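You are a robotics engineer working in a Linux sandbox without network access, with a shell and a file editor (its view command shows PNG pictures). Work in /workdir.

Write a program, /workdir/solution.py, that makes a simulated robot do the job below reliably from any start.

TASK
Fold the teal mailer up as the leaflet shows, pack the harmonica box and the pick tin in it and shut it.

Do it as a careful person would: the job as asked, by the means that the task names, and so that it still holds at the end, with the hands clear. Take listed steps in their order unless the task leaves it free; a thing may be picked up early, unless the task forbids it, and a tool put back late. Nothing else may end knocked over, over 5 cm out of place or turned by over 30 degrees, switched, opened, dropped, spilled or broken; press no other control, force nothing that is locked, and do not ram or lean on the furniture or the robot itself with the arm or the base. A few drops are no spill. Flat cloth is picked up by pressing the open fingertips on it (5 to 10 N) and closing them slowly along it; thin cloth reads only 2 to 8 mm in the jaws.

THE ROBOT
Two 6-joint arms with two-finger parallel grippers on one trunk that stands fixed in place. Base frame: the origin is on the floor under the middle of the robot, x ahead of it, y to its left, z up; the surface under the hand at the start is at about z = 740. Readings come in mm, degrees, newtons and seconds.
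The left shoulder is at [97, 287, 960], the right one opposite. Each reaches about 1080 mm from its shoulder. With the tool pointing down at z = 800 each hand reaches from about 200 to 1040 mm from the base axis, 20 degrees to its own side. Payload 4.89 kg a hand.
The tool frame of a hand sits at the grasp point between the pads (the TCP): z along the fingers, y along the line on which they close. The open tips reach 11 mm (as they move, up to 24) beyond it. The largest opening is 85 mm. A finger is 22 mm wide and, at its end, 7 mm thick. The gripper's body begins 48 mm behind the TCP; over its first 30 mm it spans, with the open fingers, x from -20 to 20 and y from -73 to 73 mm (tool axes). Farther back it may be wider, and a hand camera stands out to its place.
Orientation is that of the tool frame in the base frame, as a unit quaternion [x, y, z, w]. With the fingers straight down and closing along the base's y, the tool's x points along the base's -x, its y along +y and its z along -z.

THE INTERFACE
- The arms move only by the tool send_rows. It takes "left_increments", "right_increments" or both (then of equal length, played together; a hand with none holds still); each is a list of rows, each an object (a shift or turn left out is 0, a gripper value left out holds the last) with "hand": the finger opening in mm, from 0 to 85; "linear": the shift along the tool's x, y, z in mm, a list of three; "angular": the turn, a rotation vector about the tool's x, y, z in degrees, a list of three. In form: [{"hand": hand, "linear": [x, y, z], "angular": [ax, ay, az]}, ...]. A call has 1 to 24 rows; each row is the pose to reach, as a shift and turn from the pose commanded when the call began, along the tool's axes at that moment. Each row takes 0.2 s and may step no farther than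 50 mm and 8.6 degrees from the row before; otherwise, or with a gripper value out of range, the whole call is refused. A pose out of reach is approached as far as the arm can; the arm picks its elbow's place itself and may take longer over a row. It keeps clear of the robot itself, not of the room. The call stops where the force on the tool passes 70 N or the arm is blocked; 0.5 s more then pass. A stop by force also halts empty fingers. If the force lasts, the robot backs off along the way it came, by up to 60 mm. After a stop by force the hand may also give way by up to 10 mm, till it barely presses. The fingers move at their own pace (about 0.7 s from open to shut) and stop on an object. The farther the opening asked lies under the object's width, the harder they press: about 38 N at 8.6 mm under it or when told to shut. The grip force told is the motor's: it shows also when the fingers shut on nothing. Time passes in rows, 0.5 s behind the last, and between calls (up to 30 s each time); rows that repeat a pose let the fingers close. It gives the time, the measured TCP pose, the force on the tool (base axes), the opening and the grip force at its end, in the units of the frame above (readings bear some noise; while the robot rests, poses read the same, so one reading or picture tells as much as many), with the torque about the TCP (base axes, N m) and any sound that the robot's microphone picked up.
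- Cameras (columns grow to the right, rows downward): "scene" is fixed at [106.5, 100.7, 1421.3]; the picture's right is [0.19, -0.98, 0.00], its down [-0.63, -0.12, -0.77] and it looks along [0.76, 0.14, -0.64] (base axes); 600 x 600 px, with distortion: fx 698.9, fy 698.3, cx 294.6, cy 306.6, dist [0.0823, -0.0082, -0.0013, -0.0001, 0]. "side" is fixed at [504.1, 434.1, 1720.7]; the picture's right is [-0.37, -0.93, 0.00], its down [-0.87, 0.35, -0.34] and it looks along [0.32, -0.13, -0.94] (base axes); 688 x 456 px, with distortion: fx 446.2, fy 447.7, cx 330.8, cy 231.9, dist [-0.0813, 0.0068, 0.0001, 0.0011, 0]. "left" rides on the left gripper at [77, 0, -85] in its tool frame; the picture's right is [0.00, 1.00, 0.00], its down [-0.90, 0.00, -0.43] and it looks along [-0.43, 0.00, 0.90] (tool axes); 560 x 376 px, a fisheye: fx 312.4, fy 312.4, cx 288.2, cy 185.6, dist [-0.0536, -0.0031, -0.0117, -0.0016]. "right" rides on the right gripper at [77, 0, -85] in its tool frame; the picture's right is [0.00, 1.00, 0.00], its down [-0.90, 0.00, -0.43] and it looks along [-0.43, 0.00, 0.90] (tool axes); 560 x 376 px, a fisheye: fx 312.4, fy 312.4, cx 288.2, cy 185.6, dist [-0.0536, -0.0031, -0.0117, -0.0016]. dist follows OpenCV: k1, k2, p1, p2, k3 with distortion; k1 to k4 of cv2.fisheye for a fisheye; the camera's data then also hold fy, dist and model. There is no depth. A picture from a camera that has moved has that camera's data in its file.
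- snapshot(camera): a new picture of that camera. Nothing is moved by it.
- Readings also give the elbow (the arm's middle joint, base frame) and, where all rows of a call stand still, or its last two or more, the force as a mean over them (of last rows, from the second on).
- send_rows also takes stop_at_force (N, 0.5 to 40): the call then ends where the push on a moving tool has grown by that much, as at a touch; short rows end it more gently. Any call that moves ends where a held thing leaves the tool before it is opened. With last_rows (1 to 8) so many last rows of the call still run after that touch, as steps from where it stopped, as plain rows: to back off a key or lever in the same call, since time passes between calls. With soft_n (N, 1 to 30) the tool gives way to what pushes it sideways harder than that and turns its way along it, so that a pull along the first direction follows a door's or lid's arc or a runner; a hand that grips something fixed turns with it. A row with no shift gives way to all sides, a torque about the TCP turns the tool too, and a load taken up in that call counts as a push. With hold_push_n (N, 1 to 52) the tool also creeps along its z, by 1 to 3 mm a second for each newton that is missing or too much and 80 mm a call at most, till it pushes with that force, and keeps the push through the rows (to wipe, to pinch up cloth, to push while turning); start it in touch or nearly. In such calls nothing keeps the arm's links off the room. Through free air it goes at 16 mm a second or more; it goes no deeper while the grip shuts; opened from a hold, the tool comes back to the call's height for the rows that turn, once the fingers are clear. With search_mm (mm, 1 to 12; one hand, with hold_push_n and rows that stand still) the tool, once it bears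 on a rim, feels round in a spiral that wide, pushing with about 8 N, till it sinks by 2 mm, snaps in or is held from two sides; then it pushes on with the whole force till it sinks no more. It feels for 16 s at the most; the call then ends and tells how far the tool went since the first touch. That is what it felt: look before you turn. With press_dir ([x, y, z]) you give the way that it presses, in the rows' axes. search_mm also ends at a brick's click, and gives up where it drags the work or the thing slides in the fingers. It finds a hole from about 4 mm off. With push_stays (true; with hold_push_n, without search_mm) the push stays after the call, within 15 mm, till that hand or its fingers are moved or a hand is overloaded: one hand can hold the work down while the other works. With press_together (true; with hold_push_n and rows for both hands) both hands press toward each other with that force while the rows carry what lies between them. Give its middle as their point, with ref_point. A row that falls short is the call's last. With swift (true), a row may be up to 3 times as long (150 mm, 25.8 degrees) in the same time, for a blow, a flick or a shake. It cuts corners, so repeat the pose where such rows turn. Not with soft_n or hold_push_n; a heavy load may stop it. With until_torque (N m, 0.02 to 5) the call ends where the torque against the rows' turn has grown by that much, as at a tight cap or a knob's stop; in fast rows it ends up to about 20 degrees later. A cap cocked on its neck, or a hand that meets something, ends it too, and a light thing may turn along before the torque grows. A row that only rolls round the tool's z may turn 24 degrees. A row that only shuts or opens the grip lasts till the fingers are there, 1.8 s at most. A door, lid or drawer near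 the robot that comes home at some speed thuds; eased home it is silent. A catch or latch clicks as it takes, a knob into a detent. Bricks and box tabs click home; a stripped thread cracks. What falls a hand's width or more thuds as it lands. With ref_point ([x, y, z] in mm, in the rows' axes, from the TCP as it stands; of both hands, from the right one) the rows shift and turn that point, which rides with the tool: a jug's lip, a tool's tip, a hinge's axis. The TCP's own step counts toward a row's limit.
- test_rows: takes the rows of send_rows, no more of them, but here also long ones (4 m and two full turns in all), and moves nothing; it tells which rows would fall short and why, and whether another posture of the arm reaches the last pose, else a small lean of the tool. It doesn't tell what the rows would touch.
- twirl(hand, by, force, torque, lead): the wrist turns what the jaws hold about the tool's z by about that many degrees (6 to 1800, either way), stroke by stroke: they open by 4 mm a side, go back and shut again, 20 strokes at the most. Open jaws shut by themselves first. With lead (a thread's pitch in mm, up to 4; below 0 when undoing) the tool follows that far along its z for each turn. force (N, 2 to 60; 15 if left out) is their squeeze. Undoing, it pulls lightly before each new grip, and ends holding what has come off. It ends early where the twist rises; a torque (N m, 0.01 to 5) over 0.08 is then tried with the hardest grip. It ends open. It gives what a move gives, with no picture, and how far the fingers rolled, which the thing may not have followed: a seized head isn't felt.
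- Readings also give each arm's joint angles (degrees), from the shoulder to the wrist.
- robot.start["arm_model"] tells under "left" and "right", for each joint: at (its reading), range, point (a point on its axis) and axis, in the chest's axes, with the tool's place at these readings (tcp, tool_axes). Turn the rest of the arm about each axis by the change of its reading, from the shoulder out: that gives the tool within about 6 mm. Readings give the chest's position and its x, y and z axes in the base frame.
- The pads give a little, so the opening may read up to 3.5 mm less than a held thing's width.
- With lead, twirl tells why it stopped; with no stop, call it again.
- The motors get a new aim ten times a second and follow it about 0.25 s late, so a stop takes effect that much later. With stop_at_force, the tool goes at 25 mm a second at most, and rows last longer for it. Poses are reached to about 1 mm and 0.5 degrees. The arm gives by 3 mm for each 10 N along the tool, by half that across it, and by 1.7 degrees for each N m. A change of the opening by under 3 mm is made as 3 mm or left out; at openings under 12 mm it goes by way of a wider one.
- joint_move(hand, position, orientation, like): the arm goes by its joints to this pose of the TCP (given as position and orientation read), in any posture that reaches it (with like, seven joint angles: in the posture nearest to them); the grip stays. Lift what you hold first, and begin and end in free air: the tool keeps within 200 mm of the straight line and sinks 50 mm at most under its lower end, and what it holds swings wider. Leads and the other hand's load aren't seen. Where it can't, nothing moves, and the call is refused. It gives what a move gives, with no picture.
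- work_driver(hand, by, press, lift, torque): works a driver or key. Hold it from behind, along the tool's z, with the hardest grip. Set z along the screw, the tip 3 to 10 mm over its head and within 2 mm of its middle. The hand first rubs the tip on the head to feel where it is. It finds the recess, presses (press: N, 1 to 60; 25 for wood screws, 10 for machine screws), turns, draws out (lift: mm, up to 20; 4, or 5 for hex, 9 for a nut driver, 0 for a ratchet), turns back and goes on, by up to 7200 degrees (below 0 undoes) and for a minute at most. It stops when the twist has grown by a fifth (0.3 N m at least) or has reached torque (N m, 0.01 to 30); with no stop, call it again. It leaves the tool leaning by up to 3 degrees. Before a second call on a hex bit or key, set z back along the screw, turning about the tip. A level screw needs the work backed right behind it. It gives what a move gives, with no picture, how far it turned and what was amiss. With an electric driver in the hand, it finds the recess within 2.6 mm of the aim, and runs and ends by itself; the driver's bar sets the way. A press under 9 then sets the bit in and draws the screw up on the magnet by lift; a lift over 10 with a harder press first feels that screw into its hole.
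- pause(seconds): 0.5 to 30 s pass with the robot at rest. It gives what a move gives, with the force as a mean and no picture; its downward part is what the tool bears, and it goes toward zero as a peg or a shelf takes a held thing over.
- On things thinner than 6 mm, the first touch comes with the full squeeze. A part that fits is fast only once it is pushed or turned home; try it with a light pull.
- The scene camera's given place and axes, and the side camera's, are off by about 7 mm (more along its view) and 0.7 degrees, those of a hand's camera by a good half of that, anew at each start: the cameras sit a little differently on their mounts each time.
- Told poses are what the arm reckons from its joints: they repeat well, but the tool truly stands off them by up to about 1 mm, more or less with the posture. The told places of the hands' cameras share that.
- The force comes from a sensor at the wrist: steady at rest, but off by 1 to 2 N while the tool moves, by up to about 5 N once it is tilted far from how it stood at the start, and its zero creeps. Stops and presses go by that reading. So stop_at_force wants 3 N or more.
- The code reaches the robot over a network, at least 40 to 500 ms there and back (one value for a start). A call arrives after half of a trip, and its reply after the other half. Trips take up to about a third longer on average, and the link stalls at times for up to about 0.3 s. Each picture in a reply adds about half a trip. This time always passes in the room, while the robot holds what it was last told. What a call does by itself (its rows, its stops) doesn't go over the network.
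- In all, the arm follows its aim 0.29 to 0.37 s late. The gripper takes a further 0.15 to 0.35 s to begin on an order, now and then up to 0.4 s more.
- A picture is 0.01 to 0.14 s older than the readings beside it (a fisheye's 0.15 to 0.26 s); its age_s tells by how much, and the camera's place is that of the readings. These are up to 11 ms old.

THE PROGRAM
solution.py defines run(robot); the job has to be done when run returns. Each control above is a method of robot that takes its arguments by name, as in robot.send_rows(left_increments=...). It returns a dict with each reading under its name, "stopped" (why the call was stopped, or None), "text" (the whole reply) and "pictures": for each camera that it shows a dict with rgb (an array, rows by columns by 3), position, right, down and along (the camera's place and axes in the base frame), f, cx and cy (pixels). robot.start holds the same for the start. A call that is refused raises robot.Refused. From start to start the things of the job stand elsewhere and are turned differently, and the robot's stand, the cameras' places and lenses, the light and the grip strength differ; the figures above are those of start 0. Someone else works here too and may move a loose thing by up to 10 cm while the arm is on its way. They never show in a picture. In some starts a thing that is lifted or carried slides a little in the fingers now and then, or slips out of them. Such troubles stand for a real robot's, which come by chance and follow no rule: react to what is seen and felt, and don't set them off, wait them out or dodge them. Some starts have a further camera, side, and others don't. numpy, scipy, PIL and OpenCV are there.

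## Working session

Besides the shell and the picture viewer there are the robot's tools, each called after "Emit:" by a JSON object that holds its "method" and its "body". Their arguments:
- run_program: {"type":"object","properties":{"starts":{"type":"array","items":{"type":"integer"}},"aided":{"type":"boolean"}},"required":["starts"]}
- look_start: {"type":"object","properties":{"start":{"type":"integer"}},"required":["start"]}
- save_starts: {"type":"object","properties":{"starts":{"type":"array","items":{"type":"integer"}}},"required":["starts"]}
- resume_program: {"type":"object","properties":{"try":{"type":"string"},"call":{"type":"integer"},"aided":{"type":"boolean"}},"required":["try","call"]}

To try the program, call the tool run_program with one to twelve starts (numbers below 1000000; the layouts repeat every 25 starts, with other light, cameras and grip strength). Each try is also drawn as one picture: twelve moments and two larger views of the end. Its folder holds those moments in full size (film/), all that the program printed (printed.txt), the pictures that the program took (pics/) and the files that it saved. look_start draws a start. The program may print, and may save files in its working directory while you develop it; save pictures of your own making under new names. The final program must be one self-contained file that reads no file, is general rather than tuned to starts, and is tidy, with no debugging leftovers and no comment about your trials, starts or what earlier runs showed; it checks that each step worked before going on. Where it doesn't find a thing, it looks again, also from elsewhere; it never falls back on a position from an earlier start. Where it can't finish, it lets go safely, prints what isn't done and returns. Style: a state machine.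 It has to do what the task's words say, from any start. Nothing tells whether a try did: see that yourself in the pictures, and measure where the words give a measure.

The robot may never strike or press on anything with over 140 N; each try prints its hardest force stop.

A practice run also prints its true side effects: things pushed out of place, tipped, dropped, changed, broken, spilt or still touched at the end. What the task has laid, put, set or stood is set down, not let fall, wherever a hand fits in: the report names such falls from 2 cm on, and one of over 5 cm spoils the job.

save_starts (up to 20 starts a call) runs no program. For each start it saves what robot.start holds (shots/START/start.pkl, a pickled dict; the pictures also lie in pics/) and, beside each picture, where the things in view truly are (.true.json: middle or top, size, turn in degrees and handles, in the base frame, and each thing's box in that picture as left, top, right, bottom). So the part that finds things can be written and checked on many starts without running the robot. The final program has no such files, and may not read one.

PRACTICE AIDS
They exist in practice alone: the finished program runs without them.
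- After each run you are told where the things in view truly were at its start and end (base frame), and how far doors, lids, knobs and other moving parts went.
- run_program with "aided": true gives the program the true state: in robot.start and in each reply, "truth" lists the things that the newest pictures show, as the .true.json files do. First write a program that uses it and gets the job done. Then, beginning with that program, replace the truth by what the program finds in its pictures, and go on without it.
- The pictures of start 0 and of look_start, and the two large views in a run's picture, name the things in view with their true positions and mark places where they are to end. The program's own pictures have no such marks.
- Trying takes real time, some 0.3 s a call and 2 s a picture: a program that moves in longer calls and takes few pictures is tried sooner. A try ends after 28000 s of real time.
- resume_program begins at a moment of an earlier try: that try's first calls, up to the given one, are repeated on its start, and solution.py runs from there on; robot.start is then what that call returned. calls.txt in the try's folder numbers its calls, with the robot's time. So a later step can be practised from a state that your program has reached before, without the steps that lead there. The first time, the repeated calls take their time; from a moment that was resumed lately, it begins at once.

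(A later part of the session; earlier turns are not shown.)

```bash
cd /workdir && ls && wc -l src/* solution.py
```

```text
dev
pics
runs
shots
solution.py
src
start0
tmp
    84 src/a_geometry.py
   129 src/b_things.py
   221 src/c_vision.py
   171 src/d_arms.py
   114 src/e_poses.py
   603 src/f_job.py
  1415 solution.py
  2737 total
```

```bash
cd /workdir && sed -n 1,330p src/f_job.py
```

```text
# ---------------------------------------------------------------- the job
# Places on the table are given in the frame of its near edge: x along it, y into the table.

EDGE_PLACE = planar(-560, 53, 0)
SIDE_PLACE = {1: planar(-565, 120, 52), -1: planar(-515, 175, 52)}
BACK_PLACE = planar(-560, 85, 5)
TIN_PLACE = vec(-280, 230, 0)
HARMONICA_PLACE = vec(-880, 140, 0)
HUB = vec(0, 17, CARD)
ATTEMPTS = 4


class Job:
    """The state machine. Each state does one step, checks it and returns the next state."""

    def __init__(self, robot):
        self.robot, self.arms = robot, Arms(robot)
        self.mounts = {(camera, k): 0.0 for camera in CAMERAS for k in range(6)}
        self.table = planar(0, 0, TABLE_YAW, TABLE_Z)
        self.mailer = Mailer()
        self.tin = Item("pick tin", "yellow", (61, 39, 17), 4, bright_sides=False)
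        self.harmonica = Item("harmonica box", "red", (108, 33, 21), 0.5, bright_sides=True)
        self.side = 1
        self.holder = self.grip = self.load = None
        self.loose = {}
        self.to_do = ["folding the mailer", "packing the pick tin", "packing the harmonica box",
                      "shutting the lid"]

    def run(self):
        state, setbacks = self.survey, {}
        while state:
            try:
                state = state()
            except Setback as why:
                step = state.__name__.replace("_", " ")
                print(f"{step}: {why}")
                setbacks[step, self.side] = setbacks.get((step, self.side), 0) + 1
                again = setbacks[step, self.side] < ATTEMPTS
                self.let_go(keep=self.holder if again and isinstance(why, Flaw) else None)
                state = self.fallback(state) if again else None
        print("Not done: " + ", ".join(self.to_do) if self.to_do else "The mailer is packed and shut.")

    def fallback(self, state):
        """The state from which an interrupted step can be made anew."""
        if state in (self.raise_side, self.roll_side, self.press_tab):
            return self.review_side
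        return self.lay_at_edge if state == self.crease_back else state

    # ---- looking

    @property
    def box(self):
        return self.mailer.pose()

    @property
    def folds(self):
        return self.mailer.state

    def look(self, *cameras):
        return [View(camera, self.arms.take(self.robot.snapshot(camera=camera))["pictures"][camera],
                     self.mounts) for camera in cameras or CAMERAS]

    def hover(self, points, heading=0.0):
        """Bring open hands to rest over the points, for a look."""
        goals = {hand: tips_at(within_reach(hand, point, 780), pointing_down(heading), 85)
                 for hand, point in points.items()}
        self.arms.travel(goals, dict.fromkeys(goals, 85), then={h: [g] * 2 for h, g in goals.items()})

    def see_mailer(self, views, folds=None):
        """Fit the mailer's place and the given folds to the views; tell whether it fits."""
        believed = dict(self.folds)
        folds = {key if isinstance(key, tuple) else (key,): angles for key, angles in (folds or {}).items()}
        for radius in (0, 140):
            if radius:
                self.folds.update(believed)
                for reach, turns in ((radius, np.arange(-40, 41, 8)), (30, np.arange(-6, 7, 3))):
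                    search(self.mailer, views, (self.box, reach, reach), self.folds["yaw"] + turns,
                           CARD + 0.4 * self.folds["back"], 4)
            for group, angles in folds.items():
                scan(self.mailer, views, group, angles)
            free = [fold for group in folds for fold in group if fold != "floor" or self.folds[fold]]
            count, _ = refine(self.mailer, views, {**PLACE_SPREAD, **dict.fromkeys(free, 8.0)})
            if count > 40 and agreement(self.mailer, views) > 0.9:
                return True
        self.folds.update(believed)
        return False

    def find_mailer(self, folds=None):
        """Look at the free mailer from both sides, and from other places if need be."""
        tipping = {"floor": (0, self.folds["back"])} if 20 < self.folds["back"] < 60 else {}
        folds = {**tipping, **self.loose, **(folds or {})}
        for ahead, heading, height in ((30, 0, 0), (-40, -30, 60), (90, 25, 60)):
            middle = apply(self.box, (0, 25, CLEAR_HEIGHT + 15 + height)) + X * ahead
            self.hover({"left": middle + 150 * Y, "right": middle - 180 * Y}, heading)
            if self.see_mailer(self.look(), folds):
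                return
        raise Setback("the mailer is not seen as it should be")

    def check_mailer(self, folds=None):
        """Look at the mailer from where the hands are, and follow any slide in the fingers."""
        believed = self.box
        if not self.see_mailer(self.look(), folds):
            raise Setback("the mailer is not as expected")
        if self.holder:
            # The pinch places the mailer better than the pictures do, except along the wall.
            off = inverse(believed) @ self.box
            if abs(off[1, 3]) > 8 or abs(yaw_of(off)) > 4:
                raise Setback("the mailer has shifted in the fingers")
            slide = off[0, 3] if abs(off[0, 3]) > 3.5 else 0.0
            self.mailer.put(believed @ shift(slide, 0, 0))
            self.grip = shift(-slide, 0, 0) @ self.grip

    def see_item(self, item, views, area):
        """Search the area for the item; tell whether a view bears the find out."""
        believed, top = dict(item.state), item.state.get("z", 0.0) + item.height
        level = planar(area[0][0, 3], area[0][1, 3], yaw_of(area[0]), TABLE_Z)
        search(item, views, (level, *area[1:]), range(0, 180, 15), top, 4)
        search(item, views, (planar(item.state["x"], item.state["y"], 0, TABLE_Z), 20, 20),
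               range(0, 180, 6), top, 2)
        refine(item, views, PLACE_SPREAD, (5, 3, 3))
        if any(agreement(item, [view]) > 0.8 for view in views):
            return True
        item.state = believed
        return False

    def find_item(self, item, hand):
        """Search the near part of the table, from several places if need be."""
        item.state["z"] = 0.0
        for along in (None, -300, -480) if hand == "right" else (None, -1050, -800, -600):
            if along:
                self.hover({hand: apply(self.table, (along, 120, 320))})
            if self.see_item(item, self.look("scene", hand), (self.table @ shift(-730, 160, 0), 560, 165)):
                return
        raise Setback(f"the {item.name} is not found")

    # ---- handling

    def move(self, paths, grip=None, speed=45.0):
        """Move along paths that are given in the mailer's frame."""
        self.arms.move({hand: [self.box @ pose for pose in path] for hand, path in paths.items()},
                       grip, speed)

    def reach(self, paths, grip=None, height=CLEAR_HEIGHT):
        """As move, but come to the first poses from above."""
        paths = {hand: [self.box @ pose for pose in path] for hand, path in paths.items()}
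        self.arms.travel({hand: path[0] for hand, path in paths.items()}, grip, height,
                         {hand: path[1:] for hand, path in paths.items()})

    def held(self, front):
        """The holding hand's pose, in the mailer's frame, with the front wall at this angle."""
        return crease("front", front) @ self.grip

    def front_frame(self):
        return crease("back", -self.folds["floor"]) @ crease("front", self.folds["front"])

    def pinch_front(self, hand):
        self.arms.grasp(hand, 0, 1.5, 6)
        self.holder = hand
        self.grip = inverse(self.box @ self.front_frame()) @ self.arms.aim[hand]

    def hold_at(self, side, place):
        """Have this side's hand hold the front wall upright, with the mailer at the place."""
        hand = SIDE_NAME[side]
        if self.holder != hand:
            self.find_mailer()
            pinch = self.front_frame() @ front_pinch(side)
            self.reach({hand: [backed(pinch, 70), pinch, pinch]}, {hand: 36})
            self.pinch_front(hand)
        start, goal = self.box, self.table @ place
        floor, front = self.folds["floor"], self.folds["front"]
        path = [start @ crease("back", (part - 1) * floor) @ self.held(front + part * (90 - front))
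                for part in steps(0, 1, 7 / max(7, floor, 90 - front))]
        if len(path) > 1 or distance(start, goal) > 15 or abs(wrap(yaw_of(goal) - yaw_of(start))) > 4:
            path += [blend(start, goal, part) @ self.held(90) for part in steps(0, 1, 0.12) + [1, 1]]
            self.mailer.put(goal)
            self.folds.update(floor=0.0, front=90.0)
            self.arms.move({hand: path}, speed=25)
            self.check_mailer({"back": range(25, 95, 8)})

    def let_go(self, keep):
        """Set down what is carried, open the fingers and draw the hands away, but for one to keep."""
        arms, hands = self.arms, [hand for hand in HANDS if hand != keep]
        for hand in hands:
            try:
                if self.load is not None and hand in arms.holds:
                    arms.travel({hand: raised(self.load, 6)}, height=0)
                    arms.lower(hand, 12)
                if arms.opening(hand) > 1.5:
                    arms.set_fingers(hand, min(85, arms.opening(hand) + 20))
            except Setback as why:
                print(f"letting go: {why}")
        self.holder, self.load = keep, None
        for hand in hands:
            try:
                away = backed(arms.aim[hand], 80 if arms.aim[hand][2, 3] < TABLE_Z + CLEAR_HEIGHT else 0)
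                arms.move({hand: [away, raised(away, max(0, TABLE_Z + CLEAR_HEIGHT - away[2, 3]))]}, speed=30)
            except Setback as why:
                print(f"drawing back: {why}")

    def approach(self, item, hand, pose_over):
        """Come over the item until a look from there finds it where the hand is aimed."""
        for _ in range(5):
            aimed, pose = item.pose(), backed(pose_over(), 95)
            self.arms.travel({hand: pose}, {hand: 85}, then={hand: [pose] * 2},
                             height=CLEAR_HEIGHT if distance(self.arms.aim[hand], pose) > 130 else 0)
            if not self.see_item(item, self.look(hand), (aimed, 50, 50)):
                self.find_item(item, hand)
            elif distance(aimed, item.pose()) < 15:
                return
        raise Setback(f"the {item.name} does not stay in place")

    def pick(self, item, hand, lengthwise):
        """Take the item from the table, with the jaws across its length or its width."""
        width = item.length if lengthwise else item.width

        def grasp_pose():
            heading = wrap(item.state["yaw"] + (90 if lengthwise else 0) + 10, 180) - 10
            return tips_at(apply(item.pose(), (0, 0, item.height - 11.5)), pointing_down(heading), width)

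        self.approach(item, hand, grasp_pose)
        pose = grasp_pose()
        self.arms.move({hand: [raised(pose, 45), pose, pose]}, {hand: min(85, width + 26)}, speed=22)
        self.arms.grasp(hand, width - 4.5, width - 2.5, width + 4)
        self.load = pose
        return width

    def drag(self, presses, motions, depth):
        """Press fingertips on something and lead it over the table through the motions."""
        self.arms.travel({hand: raised(pose, 35) for hand, pose in presses.items()},
                         dict.fromkeys(presses, 0), height=100)
        down = {hand: raised(pose, -depth) for hand, pose in presses.items()}
        paths = {}
        for hand, pose in down.items():
            tip = apply(pose, (0, 0, tip_reach(0)))
            path = [shift(*(apply(motion, tip) - tip)) @ pose for motion in motions]
            paths[hand] = [raised(presses[hand], 4), pose, pose] + path + [path[-1], raised(path[-1], 25)]
        self.arms.move(paths, speed=18)

    # ---- states

    def survey(self):
        """Find the blank and the table's edge, and measure on the blank how the cameras sit."""
        self.mounts.update(dict.fromkeys(self.mounts, 0.0))
        area = (planar(750, 280, TABLE_YAW, TABLE_Z), 500, 240)
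        for ahead in (None, 550, 720):
            if ahead:
                self.hover({"left": vec(ahead, 520, TABLE_Z + 340), "right": vec(ahead - 100, -50, TABLE_Z + 340)})
            views = self.look()
            self.mailer.put(area[0])
            search(self.mailer, views, area, range(0, 360, 8), CARD, 6)
            refine(self.mailer, views, PLACE_SPREAD, (16, 10, 6, 3), CAMERAS)
            if agreement(self.mailer, views) > 0.85:
                break
        else:
            raise Setback("the blank is not found")
        middle = apply(self.box, (0, 45, 0))
        for left_heading, right_heading, height in ((50, 20, 230), (-70, 90, 310)):
            goals = {"left": tips_at(within_reach("left", middle + Z * height, 760),
                                     pointing_down(left_heading), 85),
                     "right": tips_at(within_reach("right", middle + vec(-220, -240, height), 760),
                                      pointing_down(right_heading, 12), 85)}
            self.arms.move({hand: [goal] * 4 for hand, goal in goals.items()})
            views += self.look("left", "right")
        _, doubt = refine(self.mailer, views, PLACE_SPREAD, (12, 8, 5, 3, 3), CAMERAS)
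        if min(agreement(self.mailer, [view]) for view in views) < 0.7 or max(doubt["x"], doubt["y"]) > 1:
            raise Setback("the views of the blank do not agree")
        self.table, contrast = find_table_edge(views)
        if contrast < 0.25:
            raise Setback("the table's edge is not clear")
        return self.park_tin

    def park_tin(self):
        """Set the tin aside, off the stretch of the table's edge that the folding needs."""
        self.find_item(self.tin, "right")
        width = self.pick(self.tin, "right", lengthwise=False)
        place = apply(self.table, TIN_PLACE)
        pose = tips_at(place + Z * (self.tin.height - 11.5), pointing_down(70), width)
        self.arms.move({"right": [raised(self.load, 18), raised(pose, 18), raised(pose, 4), pose, pose]})
        self.arms.set_fingers("right", width + 20)
        self.load = None
        self.tin.put(planar(*place[:2], 70))
        return self.lay_at_edge

    def lay_at_edge(self):
        """Turn and slide the blank until its front wall juts out over the table's edge."""
        for _ in range(10):
            self.find_mailer()
            place = inverse(self.table) @ self.box
            turn, off = -yaw_of(place), EDGE_PLACE[:3, 3] - place[:3, 3]
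            if abs(turn) < 6 and abs(off[0]) < 35 and abs(off[1]) < 10:
                return self.crease_back
            hub = apply(self.box, HUB)
            goal = apply(self.table @ EDGE_PLACE, HUB + Y * (15 if abs(turn) > 35 else 0))
            if abs(turn) < 5 or np.linalg.norm(goal - hub) > 110:
                press = tips_at(hub, pointing_down(0))
                self.drag({"left": press}, [shift(*(1.1 * (goal - hub)))], 9)
                self.mailer.put(shift(*(goal - hub)) @ self.box)
                continue
            turn = float(np.clip(1.15 * turn, -55, 55))
            across = rotation(Z * (yaw_of(self.table) + 192 - turn / 2)) @ X
            presses = {hand: touching(hub - side * 100 * across, tool_axes(side * 0.3 * across - Z, -X), -Z)
                       for side, hand in SIDE_NAME.items()}
            motions = [shift(*(part * (goal - hub))) @ about(hub, Z, part * turn) for part in steps(0, 1, 0.15)]
            self.drag(presses, motions, 9)
            self.mailer.put(shift(*(goal - hub)) @ about(hub, Z, 0.75 * turn) @ self.box)
        raise Setback("the blank does not come to the table's edge")

    def crease_back(self):
        """Pinch the front wall, pin the back wall and swing the floor up against it."""
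        pinch, seen = self.front_frame() @ front_pinch(-1), self.box
        flat = self.folds["back"] < 25
        ready = backed(pinch, 55)
        self.move({"left": [raised(crease("front", 45) @ backed(pinch, 30), 150), raised(backed(pinch, 60), 40),
                            ready, ready],
                   **({"right": [back_anchor(170), back_anchor(110)]} if flat else {})}, {"left": 30})
        self.check_mailer()
        if distance(seen, self.box) > 6:
            raise Setback("the blank has moved")
        self.move({"left": [pinch] * 2, **({"right": [back_anchor(25)]} if flat else {})}, {"right": 0}, speed=30)
        self.pinch_front("left")
        self.loose["back"] = range(0, 60, 8)
        if flat:
            def swing(start, end):
                return [crease("back", -angle) @ self.grip for angle in steps(start, end, 6.5)]

            self.move({"right": [back_anchor(3), back_anchor(-6), back_anchor(-6)]}, speed=15)
            self.move({"left": swing(0, 102) + swing(102, 102) + swing(102, 58)})
            away = back_anchor(0)
            self.move({"right": [backed(away, 15), shift(130, 0, 30) @ away, shift(200, -20, 150) @ away]})
            self.move({"left": swing(58, 0) + swing(0, 0) * 2})
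```

```bash
cd /workdir && sed -n 330,603p src/f_job.py
```

```text
            self.move({"left": swing(58, 0) + swing(0, 0) * 2})
            self.folds.update(back=40.0)
        self.check_mailer({"back": range(0, 60, 8)})
        if self.folds["back"] < 25:
            raise Setback("the back wall has not taken its crease")
        self.loose.update(front=range(0, 95, 10), back=range(25, 95, 8))
        return self.fold_ears

    def fold_ears(self):
        """Fold the side's two ears far in, since they spring back by half."""
        side, hand = self.side, SIDE_NAME[self.side]
        self.hold_at(-side, SIDE_PLACE[side])
        out, ears = shift(side * 40, 0, 0), {}
        for wall in ("front", "back"):
            tilt = self.folds[wall]
            most = np.interp(tilt, (50, 80), (135, 172))
            path = [ear_push(side, wall, tilt, angle)
                    for angle in [-19] + steps(-19, most, 22) + [most] * 5 + steps(most, 65, 28)]
            if wall == "front":
                self.reach({hand: [backed(path[0], 70), backed(path[0], 25)]}, {hand: 0}, height=150)
            else:
                path = [out @ path[0]] + path
            self.move({hand: path + [out @ path[-1], shift(side * 70, -30, 10) @ path[-1]]})
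            self.folds[f"{hand} {wall} ear"] = most / 2
            ears[f"{hand} {wall} ear"] = (0, most / 2)
        self.check_mailer(ears)
        if min(self.folds[ear] for ear in ears) < 20:
            raise Flaw("an ear still sticks out")
        return self.raise_side

    def raise_side(self):
        """Get a fingertip under the side flap, lifting the mailer for it if need be; stand it up."""
        side, hand = self.side, SIDE_NAME[self.side]
        outer, bend = self.folds[hand + " outer"], self.folds[hand + " top"] + self.folds[hand + " inner"]
        self.loose[hand + " outer"] = range(0, 105, 12)
        if outer > 30:
            path = [side_push(side, angle, 50, 45) for angle in steps(outer - 30, 91, 12)]
            self.reach({hand: [shift(side * 60, 0, 0) @ path[0]] + path + path[-1:]}, {hand: 0})
        else:
            # A front wall that is not locked yet is eased back, so that the floor hangs level.
            lift, sweep = (48, 60) if side > 0 else (90, 90)
            eased = [self.held(angle) for angle in steps(90, lift, 8)]
            push = [side_push(side, *point, np.clip(bend, 0, 40)) for point in SIDE_SWEEP]
            self.move({hand: [side_scoop(side, 232, 70)], self.holder: eased}, {hand: 0})
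            self.move({hand: [side_scoop(side, 232, 2), side_scoop(side, 203, 2)] + push,
                       self.holder: [raised(eased[-1], 42)] * 3 + [raised(self.held(sweep), 15), self.held(sweep)]},
                      speed=30)
            self.move({self.holder: [self.held(angle) for angle in steps(sweep, 90, 8) + [90, 90]]})
        self.folds.update({f"{hand} {part}": 88.0 for part in ("outer", "front ear", "back ear")})
        self.check_mailer({hand + " outer": range(0, 105, 12)})
        if self.folds[hand + " outer"] < 70:
            raise Flaw("the side wall is not up")
        return self.roll_side

    def roll_side(self):
        """Roll the inner wall over the ears, close to its creases, and squeeze it upright."""
        side, hand = self.side, SIDE_NAME[self.side]
        curled = self.folds[hand + " top"] > 30
        self.loose[FLAP[side]] = ROLLED_SHAPES
        self.folds.update(zip(FLAP[side], LOCKED))
        self.move({hand: [inner_finger(side, x, z, 0, lean)
                          for x, z, lean in (OVER_CURL if curled else OVER_FLAP) + TOP_CREASE]})
        if curled:
            # A curled flap slips from under opening fingers, so these fetch it from outside.
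            self.move({hand: [inner_finger(side, 100, 105, 0, 15), inner_finger(side, 165, 90, 0, 50)]})
        self.arms.set_fingers(hand, 34)
        self.move({hand: [inner_finger(side, x, z, 34, lean)
                          for x, z, lean in (CURL_ENTRY + INNER_ROLL[2:] if curled else INNER_ROLL)]})
        self.move({hand: [inner_finger(side, 67.5, 23, 18)] * 3}, {hand: 18})
        self.move({hand: [inner_finger(side, 75, 27, 10)] * 2}, {hand: 10})
        self.arms.set_fingers(hand, 6)
        if not 7 < self.arms.opening(hand) < 13:
            raise Flaw(f"the doubled wall reads {self.arms.opening(hand):.1f} mm")
        self.move({hand: [inner_finger(side, 75, 20, 10)]})
        self.move({hand: [inner_finger(side, 70, z, 20) for z in (18, 16, 14, 12, 12, 12)]}, {hand: 20})
        self.move({hand: [inner_finger(side, 70, 80, 20)]})
        return self.press_tab

    def press_tab(self):
        """Press on the doubled wall until its tab has clicked into the floor."""
        side, hand = self.side, SIDE_NAME[self.side]
        self.reach({hand: [wall_top_press(side, 74)] * 2}, {hand: 0}, height=0)
        for z in (55, 51, 47):
            self.move({hand: [wall_top_press(side, z)] * 3 + [wall_top_press(side, 75)]}, speed=12)
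            if self.arms.clicked:
                break
        self.move({hand: [wall_top_press(side, 120)] + [shift(side * 110, 0, 0) @ wall_top_press(side, 170)] * 3})
        self.check_mailer({FLAP[side]: ROLLED_SHAPES})
        if self.folds[hand + " outer"] < (70 if self.arms.clicked else 82):
            raise Flaw("the tab has not caught")
        self.folds.update(zip(FLAP[side], LOCKED))
        self.arms.clicked = False
        self.loose = {"back": range(25, 95, 8), "front": (45, 70, 90)} if side > 0 else {}
        return self.raise_back if side > 0 else self.fold_tuck

    def review_side(self):
        """See how far the side has got after a setback."""
        side, hand = self.side, SIDE_NAME[self.side]
        self.hold_at(-side, SIDE_PLACE[side])
        self.reach({hand: [side_scoop(side, 215, 110)] * 3}, {hand: 0})
        self.check_mailer({folds: angles for folds, angles in self.loose.items() if hand in str(folds)})
        outer = self.folds[hand + " outer"]
        if outer > 78:
            self.reach({hand: [wall_top_press(side, 130)]}, height=150)
            return self.press_tab
        return self.raise_side if outer > 30 else self.fold_ears

    def raise_back(self):
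        """Push the back wall upright; its ear slides into the locked side and stays there."""
        self.hold_at(-1, BACK_PLACE)
        start = self.folds["back"]
        self.reach({"right": [lid_push(start - 14, 170), lid_push(start - 10)]}, {"right": 0}, height=150)
        self.move({"right": [lid_push(angle) for angle in steps(start - 10, 96, 10) + [96, 96, 85, 72]]
                   + [lid_push(72, 170)] * 3}, speed=28)
        self.folds["back"] = 88.0
        self.check_mailer({"back": range(40, 95, 8), "lid": (0,), "tuck": (0,)})
        if self.folds["back"] < 80:
            raise Flaw("the back wall does not stay up")
        return self.change_hands

    def change_hands(self):
        """The right hand takes over the front wall, to free the left one for the other side."""
        if self.holder:
            self.move({"right": [shift(230, -40, 230) @ frame(leaning_in(1, 20), ORIGIN)]})
            self.hold_at(-1, SIDE_PLACE[-1])
            pinch, giver = crease("front", 90) @ front_pinch(1), self.held(90)
            self.move({"right": [backed(pinch, 110), backed(pinch, 50), pinch, pinch]}, {"right": 25})
            self.pinch_front("right")
            self.arms.set_fingers("left", 25)
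            self.move({"left": [backed(giver, 70)]})
            self.check_mailer()
        self.side = -1
        return self.fold_ears

    def fold_tuck(self):
        """Crease the tuck flap, not too far, as its spring keeps the lid shut; lean the lid back."""
        self.hold_at(1, SIDE_PLACE[-1])
        self.check_mailer({"lid": range(-30, 20, 8), "tuck": range(0, 70, 12)})
        lid, tuck = self.folds["lid"], self.folds["tuck"]
        pinch = tuck_pinch(lid, tuck)
        self.reach({"left": [backed(pinch, 50), pinch, pinch]}, {"left": 40})
        self.arms.grasp("left", 0, 1.5, 6)
        self.loose = {"lid": range(-40, 20, 8), "tuck": range(0, 90, 12)}
        self.move({"left": [tuck_pinch(lid + (-60 - lid) * k, tuck + (118 - tuck) * k) for k in steps(0, 1, 0.1) + [1, 1]]
                   + [tuck_pinch(-60 + 35 * k, 118 - 56 * k) for k in steps(0, 1, 0.2)]})
        self.arms.set_fingers("left", 40)
        self.move({"left": [backed(tuck_pinch(LID_LEAN, 62), 45)] + [wing_hand(-1, 170, 220, 30, 44, 40)] * 3})
        self.folds.update(lid=LID_LEAN, tuck=60.0)
        self.check_mailer(self.loose)
        if self.folds["tuck"] < 35 or self.folds["lid"] > -12:
            raise Flaw("the tuck flap or the lid has not taken its crease")
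        return self.fold_wings

    def roll_wing(self, side):
        """Roll the wing flat against the lid and pinch it there."""
        hand = SIDE_NAME[side]
        self.loose[hand + " wing"] = (0, 35, 70, 100)
        self.move({hand: [wing_hand(side, 160, 115, -28, 44), wing_hand(side, 116, 91, -28, 44)]
                   + [wing_hand(side, x, 91, ahead, 44) for x, ahead in WING_ROLL]}, {hand: 44})
        self.move({hand: [wing_hand(side, 47, 91, 5, 6)] * 4}, {hand: 0})
        if not 4.8 < self.arms.opening(hand) < 10:
            raise Setback(f"the {hand} wing is not in the pinch")

    def fold_wings(self):
        """Fold both wings flat and keep them so a while, that they stay square to the lid."""
        if self.holder is None:
            self.hold_at(1, SIDE_PLACE[-1])
            self.reach({"left": [wing_hand(-1, 170, 220, 30, 44, 40)]})
        self.roll_wing(-1)
        self.arms.set_fingers("right", 30)
        self.holder = None
        self.move({"right": [backed(self.held(90), 90), wing_hand(1, 170, 190, 50, 44, 45)]}, {"right": 44})
        self.roll_wing(1)
        self.arms.pause(4)
        for width, points in ((20, [(47, 91, 17)] * 2), (44, [(52, 95, 38)] * 4 + [(78, 99, 38), (140, 125, 38)])):
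            self.move({hand: [wing_hand(side, *point, width) for point in points] for side, hand in SIDE_NAME.items()},
                      dict.fromkeys(HANDS, width))
        self.move({hand: [wing_hand(side, 200, 220, 38, 44, 30)] for side, hand in SIDE_NAME.items()})
        self.folds.update({"left wing": 100.0, "right wing": 100.0})
        self.find_mailer()
        if min(self.folds["left wing"], self.folds["right wing"]) < 80:
            raise Setback("a wing stands too far out")
        self.to_do.remove("folding the mailer")
        return self.pack_tin

    def pack(self, item, hand, floor):
        """Carry the item in from its side, ahead of the lid, and set it down on the floor height."""
        side, lengthwise = (1, True) if hand == "right" else (-1, False)
        width = self.pick(item, hand, lengthwise)
        seen = self.box
        self.check_mailer()
        if distance(seen, self.box) > 25:
            raise Setback("the mailer has moved")
        rest = vec(0, -8, floor + item.height - 11.5)
        axes = pointing_down(90 if lengthwise else 0)

        def over(x, y, z, tilt):
            return tips_at(vec(x, y, z), rotation(X * tilt) @ axes, width)

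        start = inverse(self.box) @ self.load
        self.move({hand: [raised(start, 18), over(side * 175, -32, 28, 0), over(side * 175, -32, 92, 14),
                          over(0, -32, 92, 14), over(0, -8, rest[2] + 42, 14), over(0, -8, rest[2] + 18, 3)]
                   + [over(0, -8, rest[2] + 6, 0)] * 2}, speed=35)
        self.arms.lower(hand, 6 + floor)
        self.load = None
        self.arms.set_fingers(hand, width + 5)
        self.move({hand: [over(0, -8, rest[2] + 16, 0), over(0, -8, rest[2] + 42, 14)] + [over(0, -20, 150, 14)] * 3})
        item.state["z"] = floor
        if not self.see_item(item, self.look(hand), (self.box, 45, 30)):
            raise Setback(f"the {item.name} is not seen in the mailer")
        self.to_do.remove("packing the " + item.name)
        self.move({hand: [over(0, -50, CLEAR_HEIGHT, 14)]})

    def pack_tin(self):
        self.find_item(self.tin, "right")
        self.pack(self.tin, "right", CARD)
        return self.fetch_harmonica

    def fetch_harmonica(self):
        """Slide the harmonica box to where the left hand can come straight down on it."""
        item = self.harmonica

        def press():
            out = from_shoulder("left", item.pose()[:3, 3])
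            axes = pointing_down(math.degrees(math.atan2(out[1], out[0])), 36)
            return touching(apply(item.pose(), (0, 0, item.height)) + 4 * unit(out), axes, -Z)

        self.find_item(item, "left")
        for _ in range(3):
            if np.linalg.norm(from_shoulder("left", item.pose()[:3, 3])) < 850:
                return self.pack_harmonica
            self.approach(item, "left", press)
            way = apply(self.table, HARMONICA_PLACE) - item.pose()[:3, 3]
            self.drag({"left": press()}, [shift(*way)], 3)
            self.arms.move({"left": [backed(raised(self.arms.aim["left"], 60), 40)] * 3})
            self.find_item(item, "left")
        raise Setback("the harmonica box stays out of reach")

    def pack_harmonica(self):
        self.hover({"right": apply(self.box, (0, 0, CLEAR_HEIGHT + 15)) + vec(30, -180, 0)})
        self.pack(self.harmonica, "left", CARD + self.tin.height)
        return self.shut_lid

    def shut_lid(self):
        """Swing the lid over, bend the tuck flap in behind the front wall and press it home."""
        self.find_mailer()
        start = self.folds["lid"] - 12
        entry = lid_span(start, 80, -25)
        self.reach({"right": [box_anchor(130), box_anchor(70)], "left": [backed(entry, 70)]},
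                   {"right": 56, "left": 80})
        self.move({"right": [box_anchor(54.5)] * 2, "left": [entry]}, speed=25)
        self.move({"left": [lid_span(lid, 80, -30) for lid in steps(start, 42, 10) + [42]]})
        self.move({"left": [lid_span(42, 54, -32)] * 2}, {"left": 54})
        for tuck in (75, 97, 117):
            width, tilt = span_for(41, tuck)
            self.move({"left": [lid_span(41, width, tilt)] * 2}, {"left": width})
        self.move({"left": [lid_span(lid, width, span_for(lid, 117)[1]) for lid in (46, 50, 55, 60, 64, 64)]})
        self.move({"left": [lid_span(65, 52, 20)] * 2}, {"left": 52})
        home = lid_span(95, 52, 0)
        self.move({"left": [lid_span(lid, 52, tilt) for lid, tilt in ((68, 10), (73, 3), (79, 0), (85, 0), (90, 0))]
                   + [home] * 3 + [raised(home, 40)]})
        self.move({"right": [box_anchor(100), box_anchor(200)], "left": [raised(home, 70)] + [lid_view()] * 4},
                  dict.fromkeys(HANDS, 85))
        self.folds.update(lid=91.0, tuck=88.0)
        self.loose = {("lid", "tuck"): [(lid, 60) for lid in range(-20, 60, 10)] + [(lid, 88) for lid in range(56, 92, 5)]}
        self.check_mailer(self.loose)
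        if self.folds["lid"] < 84:
            raise Setback("the lid has sprung open")
        self.to_do.remove("shutting the lid")
        return None


def run(robot):
    Job(robot).run()
```

```bash
cd /workdir && cat src/d_arms.py src/e_poses.py
```

```text
# ---------------------------------------------------------------- the arms

HANDS = ("left", "right")
SHOULDER = {"left": vec(60, 420, 0), "right": vec(60, -420, 0)}
CLEAR_HEIGHT = 240.0
FORCE_LIMIT = 45.0


class Setback(Exception):
    """A step did not go as planned."""


class Flaw(Setback):
    """A fold has not come out as it should, but the mailer is still held as believed."""


def tip_reach(width):
    """How far the fingertips stand beyond the TCP at this opening."""
    return math.sqrt(57.5**2 - (width / 2 - 5.7) ** 2) - 32.8


def tool_axes(z, x):
    z = unit(z)
    x = unit(x - z * (z @ x))
    return np.column_stack([x, np.cross(z, x), z])


def pointing_down(heading, lean=0.0):
    """Tool axes with the camera facing the heading and the fingers leaning that way."""
    return rotation(Z * heading) @ rotation(-Y * lean) @ tool_axes(-Z, -X)


def tips_at(point, axes, width=0.0, offset=(0, 0)):
    return frame(axes, point - axes @ vec(*offset, tip_reach(width)))


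def touching(point, axes, push, width=0.0):
    """The pose in which the fingertips' leading corner, for this push, lies at the point."""
    lead = np.clip(8 * axes.T @ unit(push), -1, 1)
    return tips_at(point, axes, width, (11 * lead[0], (7 + width / 2) * lead[1]))


def backed(pose, length):
    return pose @ shift(0, 0, -length)


def raised(pose, height):
    return shift(0, 0, height) @ pose


def from_shoulder(hand, point):
    return vec(*point[:2], 0) - SHOULDER[hand]


def within_reach(hand, point, radius):
    out = from_shoulder(hand, point)
    return point - unit(out) * max(0.0, np.linalg.norm(out) - radius)


class Arms:
    """Plays paths of poses (base frame) and watches over forces and what the hands hold."""

    def __init__(self, robot):
        self.robot, self.reading = robot, dict(robot.start)
        self.aim = {hand: self.pose(hand) for hand in HANDS}
        self.holds = {}
        self.clicked = False

    def pose(self, hand):
        return frame(Rotation.from_quat(self.reading[hand + "_orientation"]).as_matrix(),
                     self.reading[hand + "_position"])

    def opening(self, hand):
        return self.reading[hand + "_opening"]

    def force(self, hand):
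        return vec(*self.reading[hand + "_force"])

    def take(self, reply):
        self.reading.update(reply)
        self.clicked |= "click" in str(reply.get("heard", ""))
        return reply

    def rows(self, paths, speed):
        """Cut the paths into rows, so that the hands pass their waypoints together."""
        length = max(len(path) for path in paths.values())
        here, rows = {hand: self.aim[hand] for hand in paths}, []
        for k in range(length):
            there = {hand: path[min(k, len(path) - 1)] for hand, path in paths.items()}
            count = math.ceil(max(max(distance(here[hand], there[hand]) / speed, 1e-3,
                                      np.linalg.norm(turn_of(inverse(here[hand]) @ there[hand])) / 8.2)
                                  for hand in paths))
            rows += [{hand: blend(here[hand], there[hand], part) for hand in paths}
                     for part in steps(0, 1, 1.0001 / count)]
            here = there
        return rows

    def send(self, rows, grip, **options):
        increments = {}
        for hand in rows[0]:
            moves = [inverse(self.aim[hand]) @ row[hand] for row in rows]
            opening = {"hand": float(grip[hand])} if hand in grip else {}
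            increments[hand + "_increments"] = [
                {"linear": move[:3, 3].tolist(), "angular": turn_of(move).tolist(), **opening}
                for move in moves]
        try:
            reply = self.take(self.robot.send_rows(**increments, **options))
        except self.robot.Refused as refusal:
            raise Setback(f"a move was refused ({refusal})") from refusal
        trouble = reply["stopped"] or next((key for key in reply if "out of reach" in key), None)
        self.aim.update({hand: self.pose(hand) for hand in HANDS} if trouble else rows[-1])
        return trouble

    def move(self, paths, grip=None, speed=45.0):
        """speed is in mm a row; grip gives openings that are asked for as the move begins."""
        grip, rows, restarts = grip or {}, self.rows(paths, speed), 0
        while rows:
            batch, rows = rows[:24], rows[24:]
            trouble = self.send(batch, grip)
            self.check()
            if trouble:
                restarts += 1
                if "left the tool" not in trouble or restarts > 3:
                    raise Setback(f"a move ended early ({trouble})")
                # Fingers that lift off a surface end the call as a lost load does.
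                gaps = [sum(distance(row[hand], self.aim[hand]) for hand in row) for row in batch]
                rest = batch[int(np.argmin(gaps)):] + rows
                rows = self.rows({hand: [row[hand] for row in rest] for hand in paths}, speed)

    def check(self):
        for hand in HANDS:
            if hand in self.holds and self.opening(hand) < self.holds[hand]:
                del self.holds[hand]
                raise Setback(f"the {hand} hand has lost its hold")
            if np.linalg.norm(self.force(hand)) > FORCE_LIMIT:
                raise Setback(f"the {hand} hand has met something")

    def set_fingers(self, hand, width):
        self.holds.pop(hand, None)
        self.move({hand: [self.aim[hand]]}, {hand: width})

    def grasp(self, hand, width, least, most):
        """Close the fingers; from now on the opening has to stay over least."""
        self.set_fingers(hand, width)
        if not least < self.opening(hand) < most:
            raise Setback(f"the {hand} hand's grip reads {self.opening(hand):.1f} mm")
        self.holds[hand] = least

    def lower(self, hand, depth):
        """Sink slowly until what the hand holds bears on something."""
        self.send(self.rows({hand: [raised(self.aim[hand], -depth)]}, 2.0)[:24], {}, stop_at_force=4)
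        self.check()

    def travel(self, goals, grip=None, height=CLEAR_HEIGHT, then=None):
        """Go up, across at a clear height and down to the goals, then along further paths."""
        def lifted(pose):
            return raised(pose, max(0.0, TABLE_Z + height + 24 - pose[2, 3]))

        paths = {}
        for hand, goal in goals.items():
            start, end = lifted(self.aim[hand]), lifted(goal)
            middle = blend(start, end, 0.5)
            if np.linalg.norm(turn_of(inverse(start) @ end)) > 130:
                middle[:3, :3] = pointing_down(0)  # the short way round may pass the wrist's limit
            paths[hand] = [start, middle, end, goal] + (then or {}).get(hand, [])
        self.move(paths, grip)

    def pause(self, seconds):
        self.take(self.robot.pause(seconds=seconds))


# ---------------------------------------------------------------- hand poses, in the mailer's frame

WING_ROLL = ((116, -10), (117, -2), (115, 10), (109, 23), (98, 32), (86, 37), (75, 38), (64, 36),
             (54, 30), (47, 23))
OVER_FLAP = ((90, 75, 38), (81.5, 75, 30), (75.5, 70, 18), (73.5, 66, 6))
OVER_CURL = ((90, 60, 38), (85, 62.5, 30), (78, 62, 15))
TOP_CREASE = ((73, 58, -3), *[(73, 46, -5)] * 6, (74, 62, 0), (76, 67.5, 0))
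CURL_ENTRY = ((150, 76, 50), (115, 70, 50), (85, 70, 48), (63, 70, 42), (58, 65, 30))
INNER_ROLL = ((59, 64, 8), (58, 57, 8), (56, 49, 6), (54, 40, 3), (52, 30, 0), (51.5, 19, 0))
SIDE_SWEEP = ((12, 116, 50), (20, 115, 50), (30, 113, 50), (40, 112, 50), (50, 110, 50), (60, 106, 50),
              (70, 100, 45), (80, 92, 40), (91, 84, 36))
LID_LEAN = -25.0


def leaning_in(side, lean):
    """Tool axes of a hand that reaches in from its side, with its camera to the front."""
    co, si = cos_sin(lean)
    return tool_axes((-side * si, 0, -co), -Y)


def front_pinch(side):
    """A pinch on the front wall, in the wall's own frame. It leaves room for the other hand."""
    x, lean = (32, 27) if side > 0 else (38, 30)
    co, si = cos_sin(lean)
    return tips_at(vec(side * x, -80, CARD / 2), tool_axes((-side * si, co, 0), X), CARD)


def back_anchor(height):
    """A fingertip that pins the flat back wall down, clear of the floor as that swings up."""
    return touching(vec(45, 76, CARD + height), tool_axes((-0.75, -0.7, -1), -Z), -Z)


def ear_push(side, wall, wall_angle, angle):
    """A fingertip behind the wall's ear when that is folded by the angle."""
    slant = max(0.0, 90 - wall_angle)
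    up = np.interp(slant, (0, 50), (27, 38)) + HALF_WIDTH
    out = np.interp(angle, (60, 85, 125, 150), (30, 24, 24, 28))
    ear = crease(wall, wall_angle) @ crease(f"{SIDE_NAME[side]} {wall} ear", angle)
    point = apply(ear, (side * (EAR_X + out), up if wall == "back" else -up, 0))
    swerve = rotation(Z * side * angle * (0.06 if wall == "front" else -0.06))
    return touching(point, swerve @ rotation(-X * slant / 5) @ leaning_in(side, 58 - slant / 4), ear[:3, 2])


def side_scoop(side, x, z):
    return touching(vec(side * x, -15, z), leaning_in(side, 50), -Z)


def side_push(side, angle, out, lean, bend=0.0):
    """A fingertip under the side flap, with its outer wall at the angle and the rest bent on."""
    flap = crease(SIDE_NAME[side] + " outer", angle) @ crease(SIDE_NAME[side] + " top", bend)
    return touching(apply(flap, (side * (HALF_LENGTH + out), -15, 0)), leaning_in(side, lean), flap[:3, 2])


def inner_finger(side, x, z, width, lean=0.0):
    """The hand astride a side wall, with the pad of its inner finger at x and z.

    On the left, which is folded last, it also leans forward to clear the raised lid.
    """
    tilt, lift = (14, 2.5) if side < 0 else (0, 0)
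    axes = rotation(X * tilt) @ leaning_in(side, lean)
    return tips_at(vec(side * x, -3, z + lift), axes, width, (0, side * width / 2))


def wall_top_press(side, z):
    return touching(vec(side * 79, -8, z), tool_axes((-0.2 * side, 0.25, -1), -Y), -Z)


def lid_push(angle, x=45.0):
    """The right fingertip behind the tuck flap, with the back wall and the lid at the angle."""
    back = crease("back", angle)
    return touching(apply(back, (x, 218, -1)), tool_axes((-0.76, -0.5, -0.42), -Y), back[:3, 2])


def lid_frame(lid):
    return crease("back", 90) @ crease("lid", lid)


def tuck_pinch(lid, tuck):
    return lid_frame(lid) @ crease("tuck", tuck) @ tips_at(vec(-30, 232, CARD / 2), tool_axes(-Y, -X), CARD)


def wing_hand(side, x, z, ahead, width, lean=60.0):
    """The hand astride the lid's side edge, with its front pad so far ahead of the lid."""
    co, si = cos_sin(lean)
    axes = tool_axes((-side * si, 0, -co), vec(side, 0, -1))
    return (about(vec(0, HALF_WIDTH, 62.4), X, LID_LEAN)
            @ tips_at(vec(side * x, HALF_WIDTH - ahead + width / 2, z), axes, width))


def box_anchor(z):
    """Both right fingertips on top of the right wall."""
    return tips_at(vec(87, 0, z), tool_axes((-0.34, 0, -0.94), X), 56)


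def lid_span(lid, width, tilt):
    """One finger behind the lid and the other ahead of the tuck flap."""
    co, si = cos_sin(tilt)
    span = vec(0, -co, -si)
    point = apply(lid_frame(lid), (0, LID_Y + 60, 0)) + span * width / 2
    return tips_at(point, tool_axes(np.cross(X, span), -X), width)


def lid_view():
    """The left camera looks along the shut lid from low down, where a gap shows best."""
    return tips_at(vec(-130, -10, 135), tool_axes((0.57, 0, -0.82), -X), 85)


def span_for(lid, tuck):
    """The width and tilt at which the fingers hold the tuck flap at this angle."""
    span = (apply(lid_frame(lid) @ crease("tuck", tuck), (0, TUCK_Y + 33, 0))
            - apply(lid_frame(lid), (0, LID_Y + 60, 0)))
    return float(np.linalg.norm(span)), math.degrees(math.atan2(-span[2], -span[1]))
```

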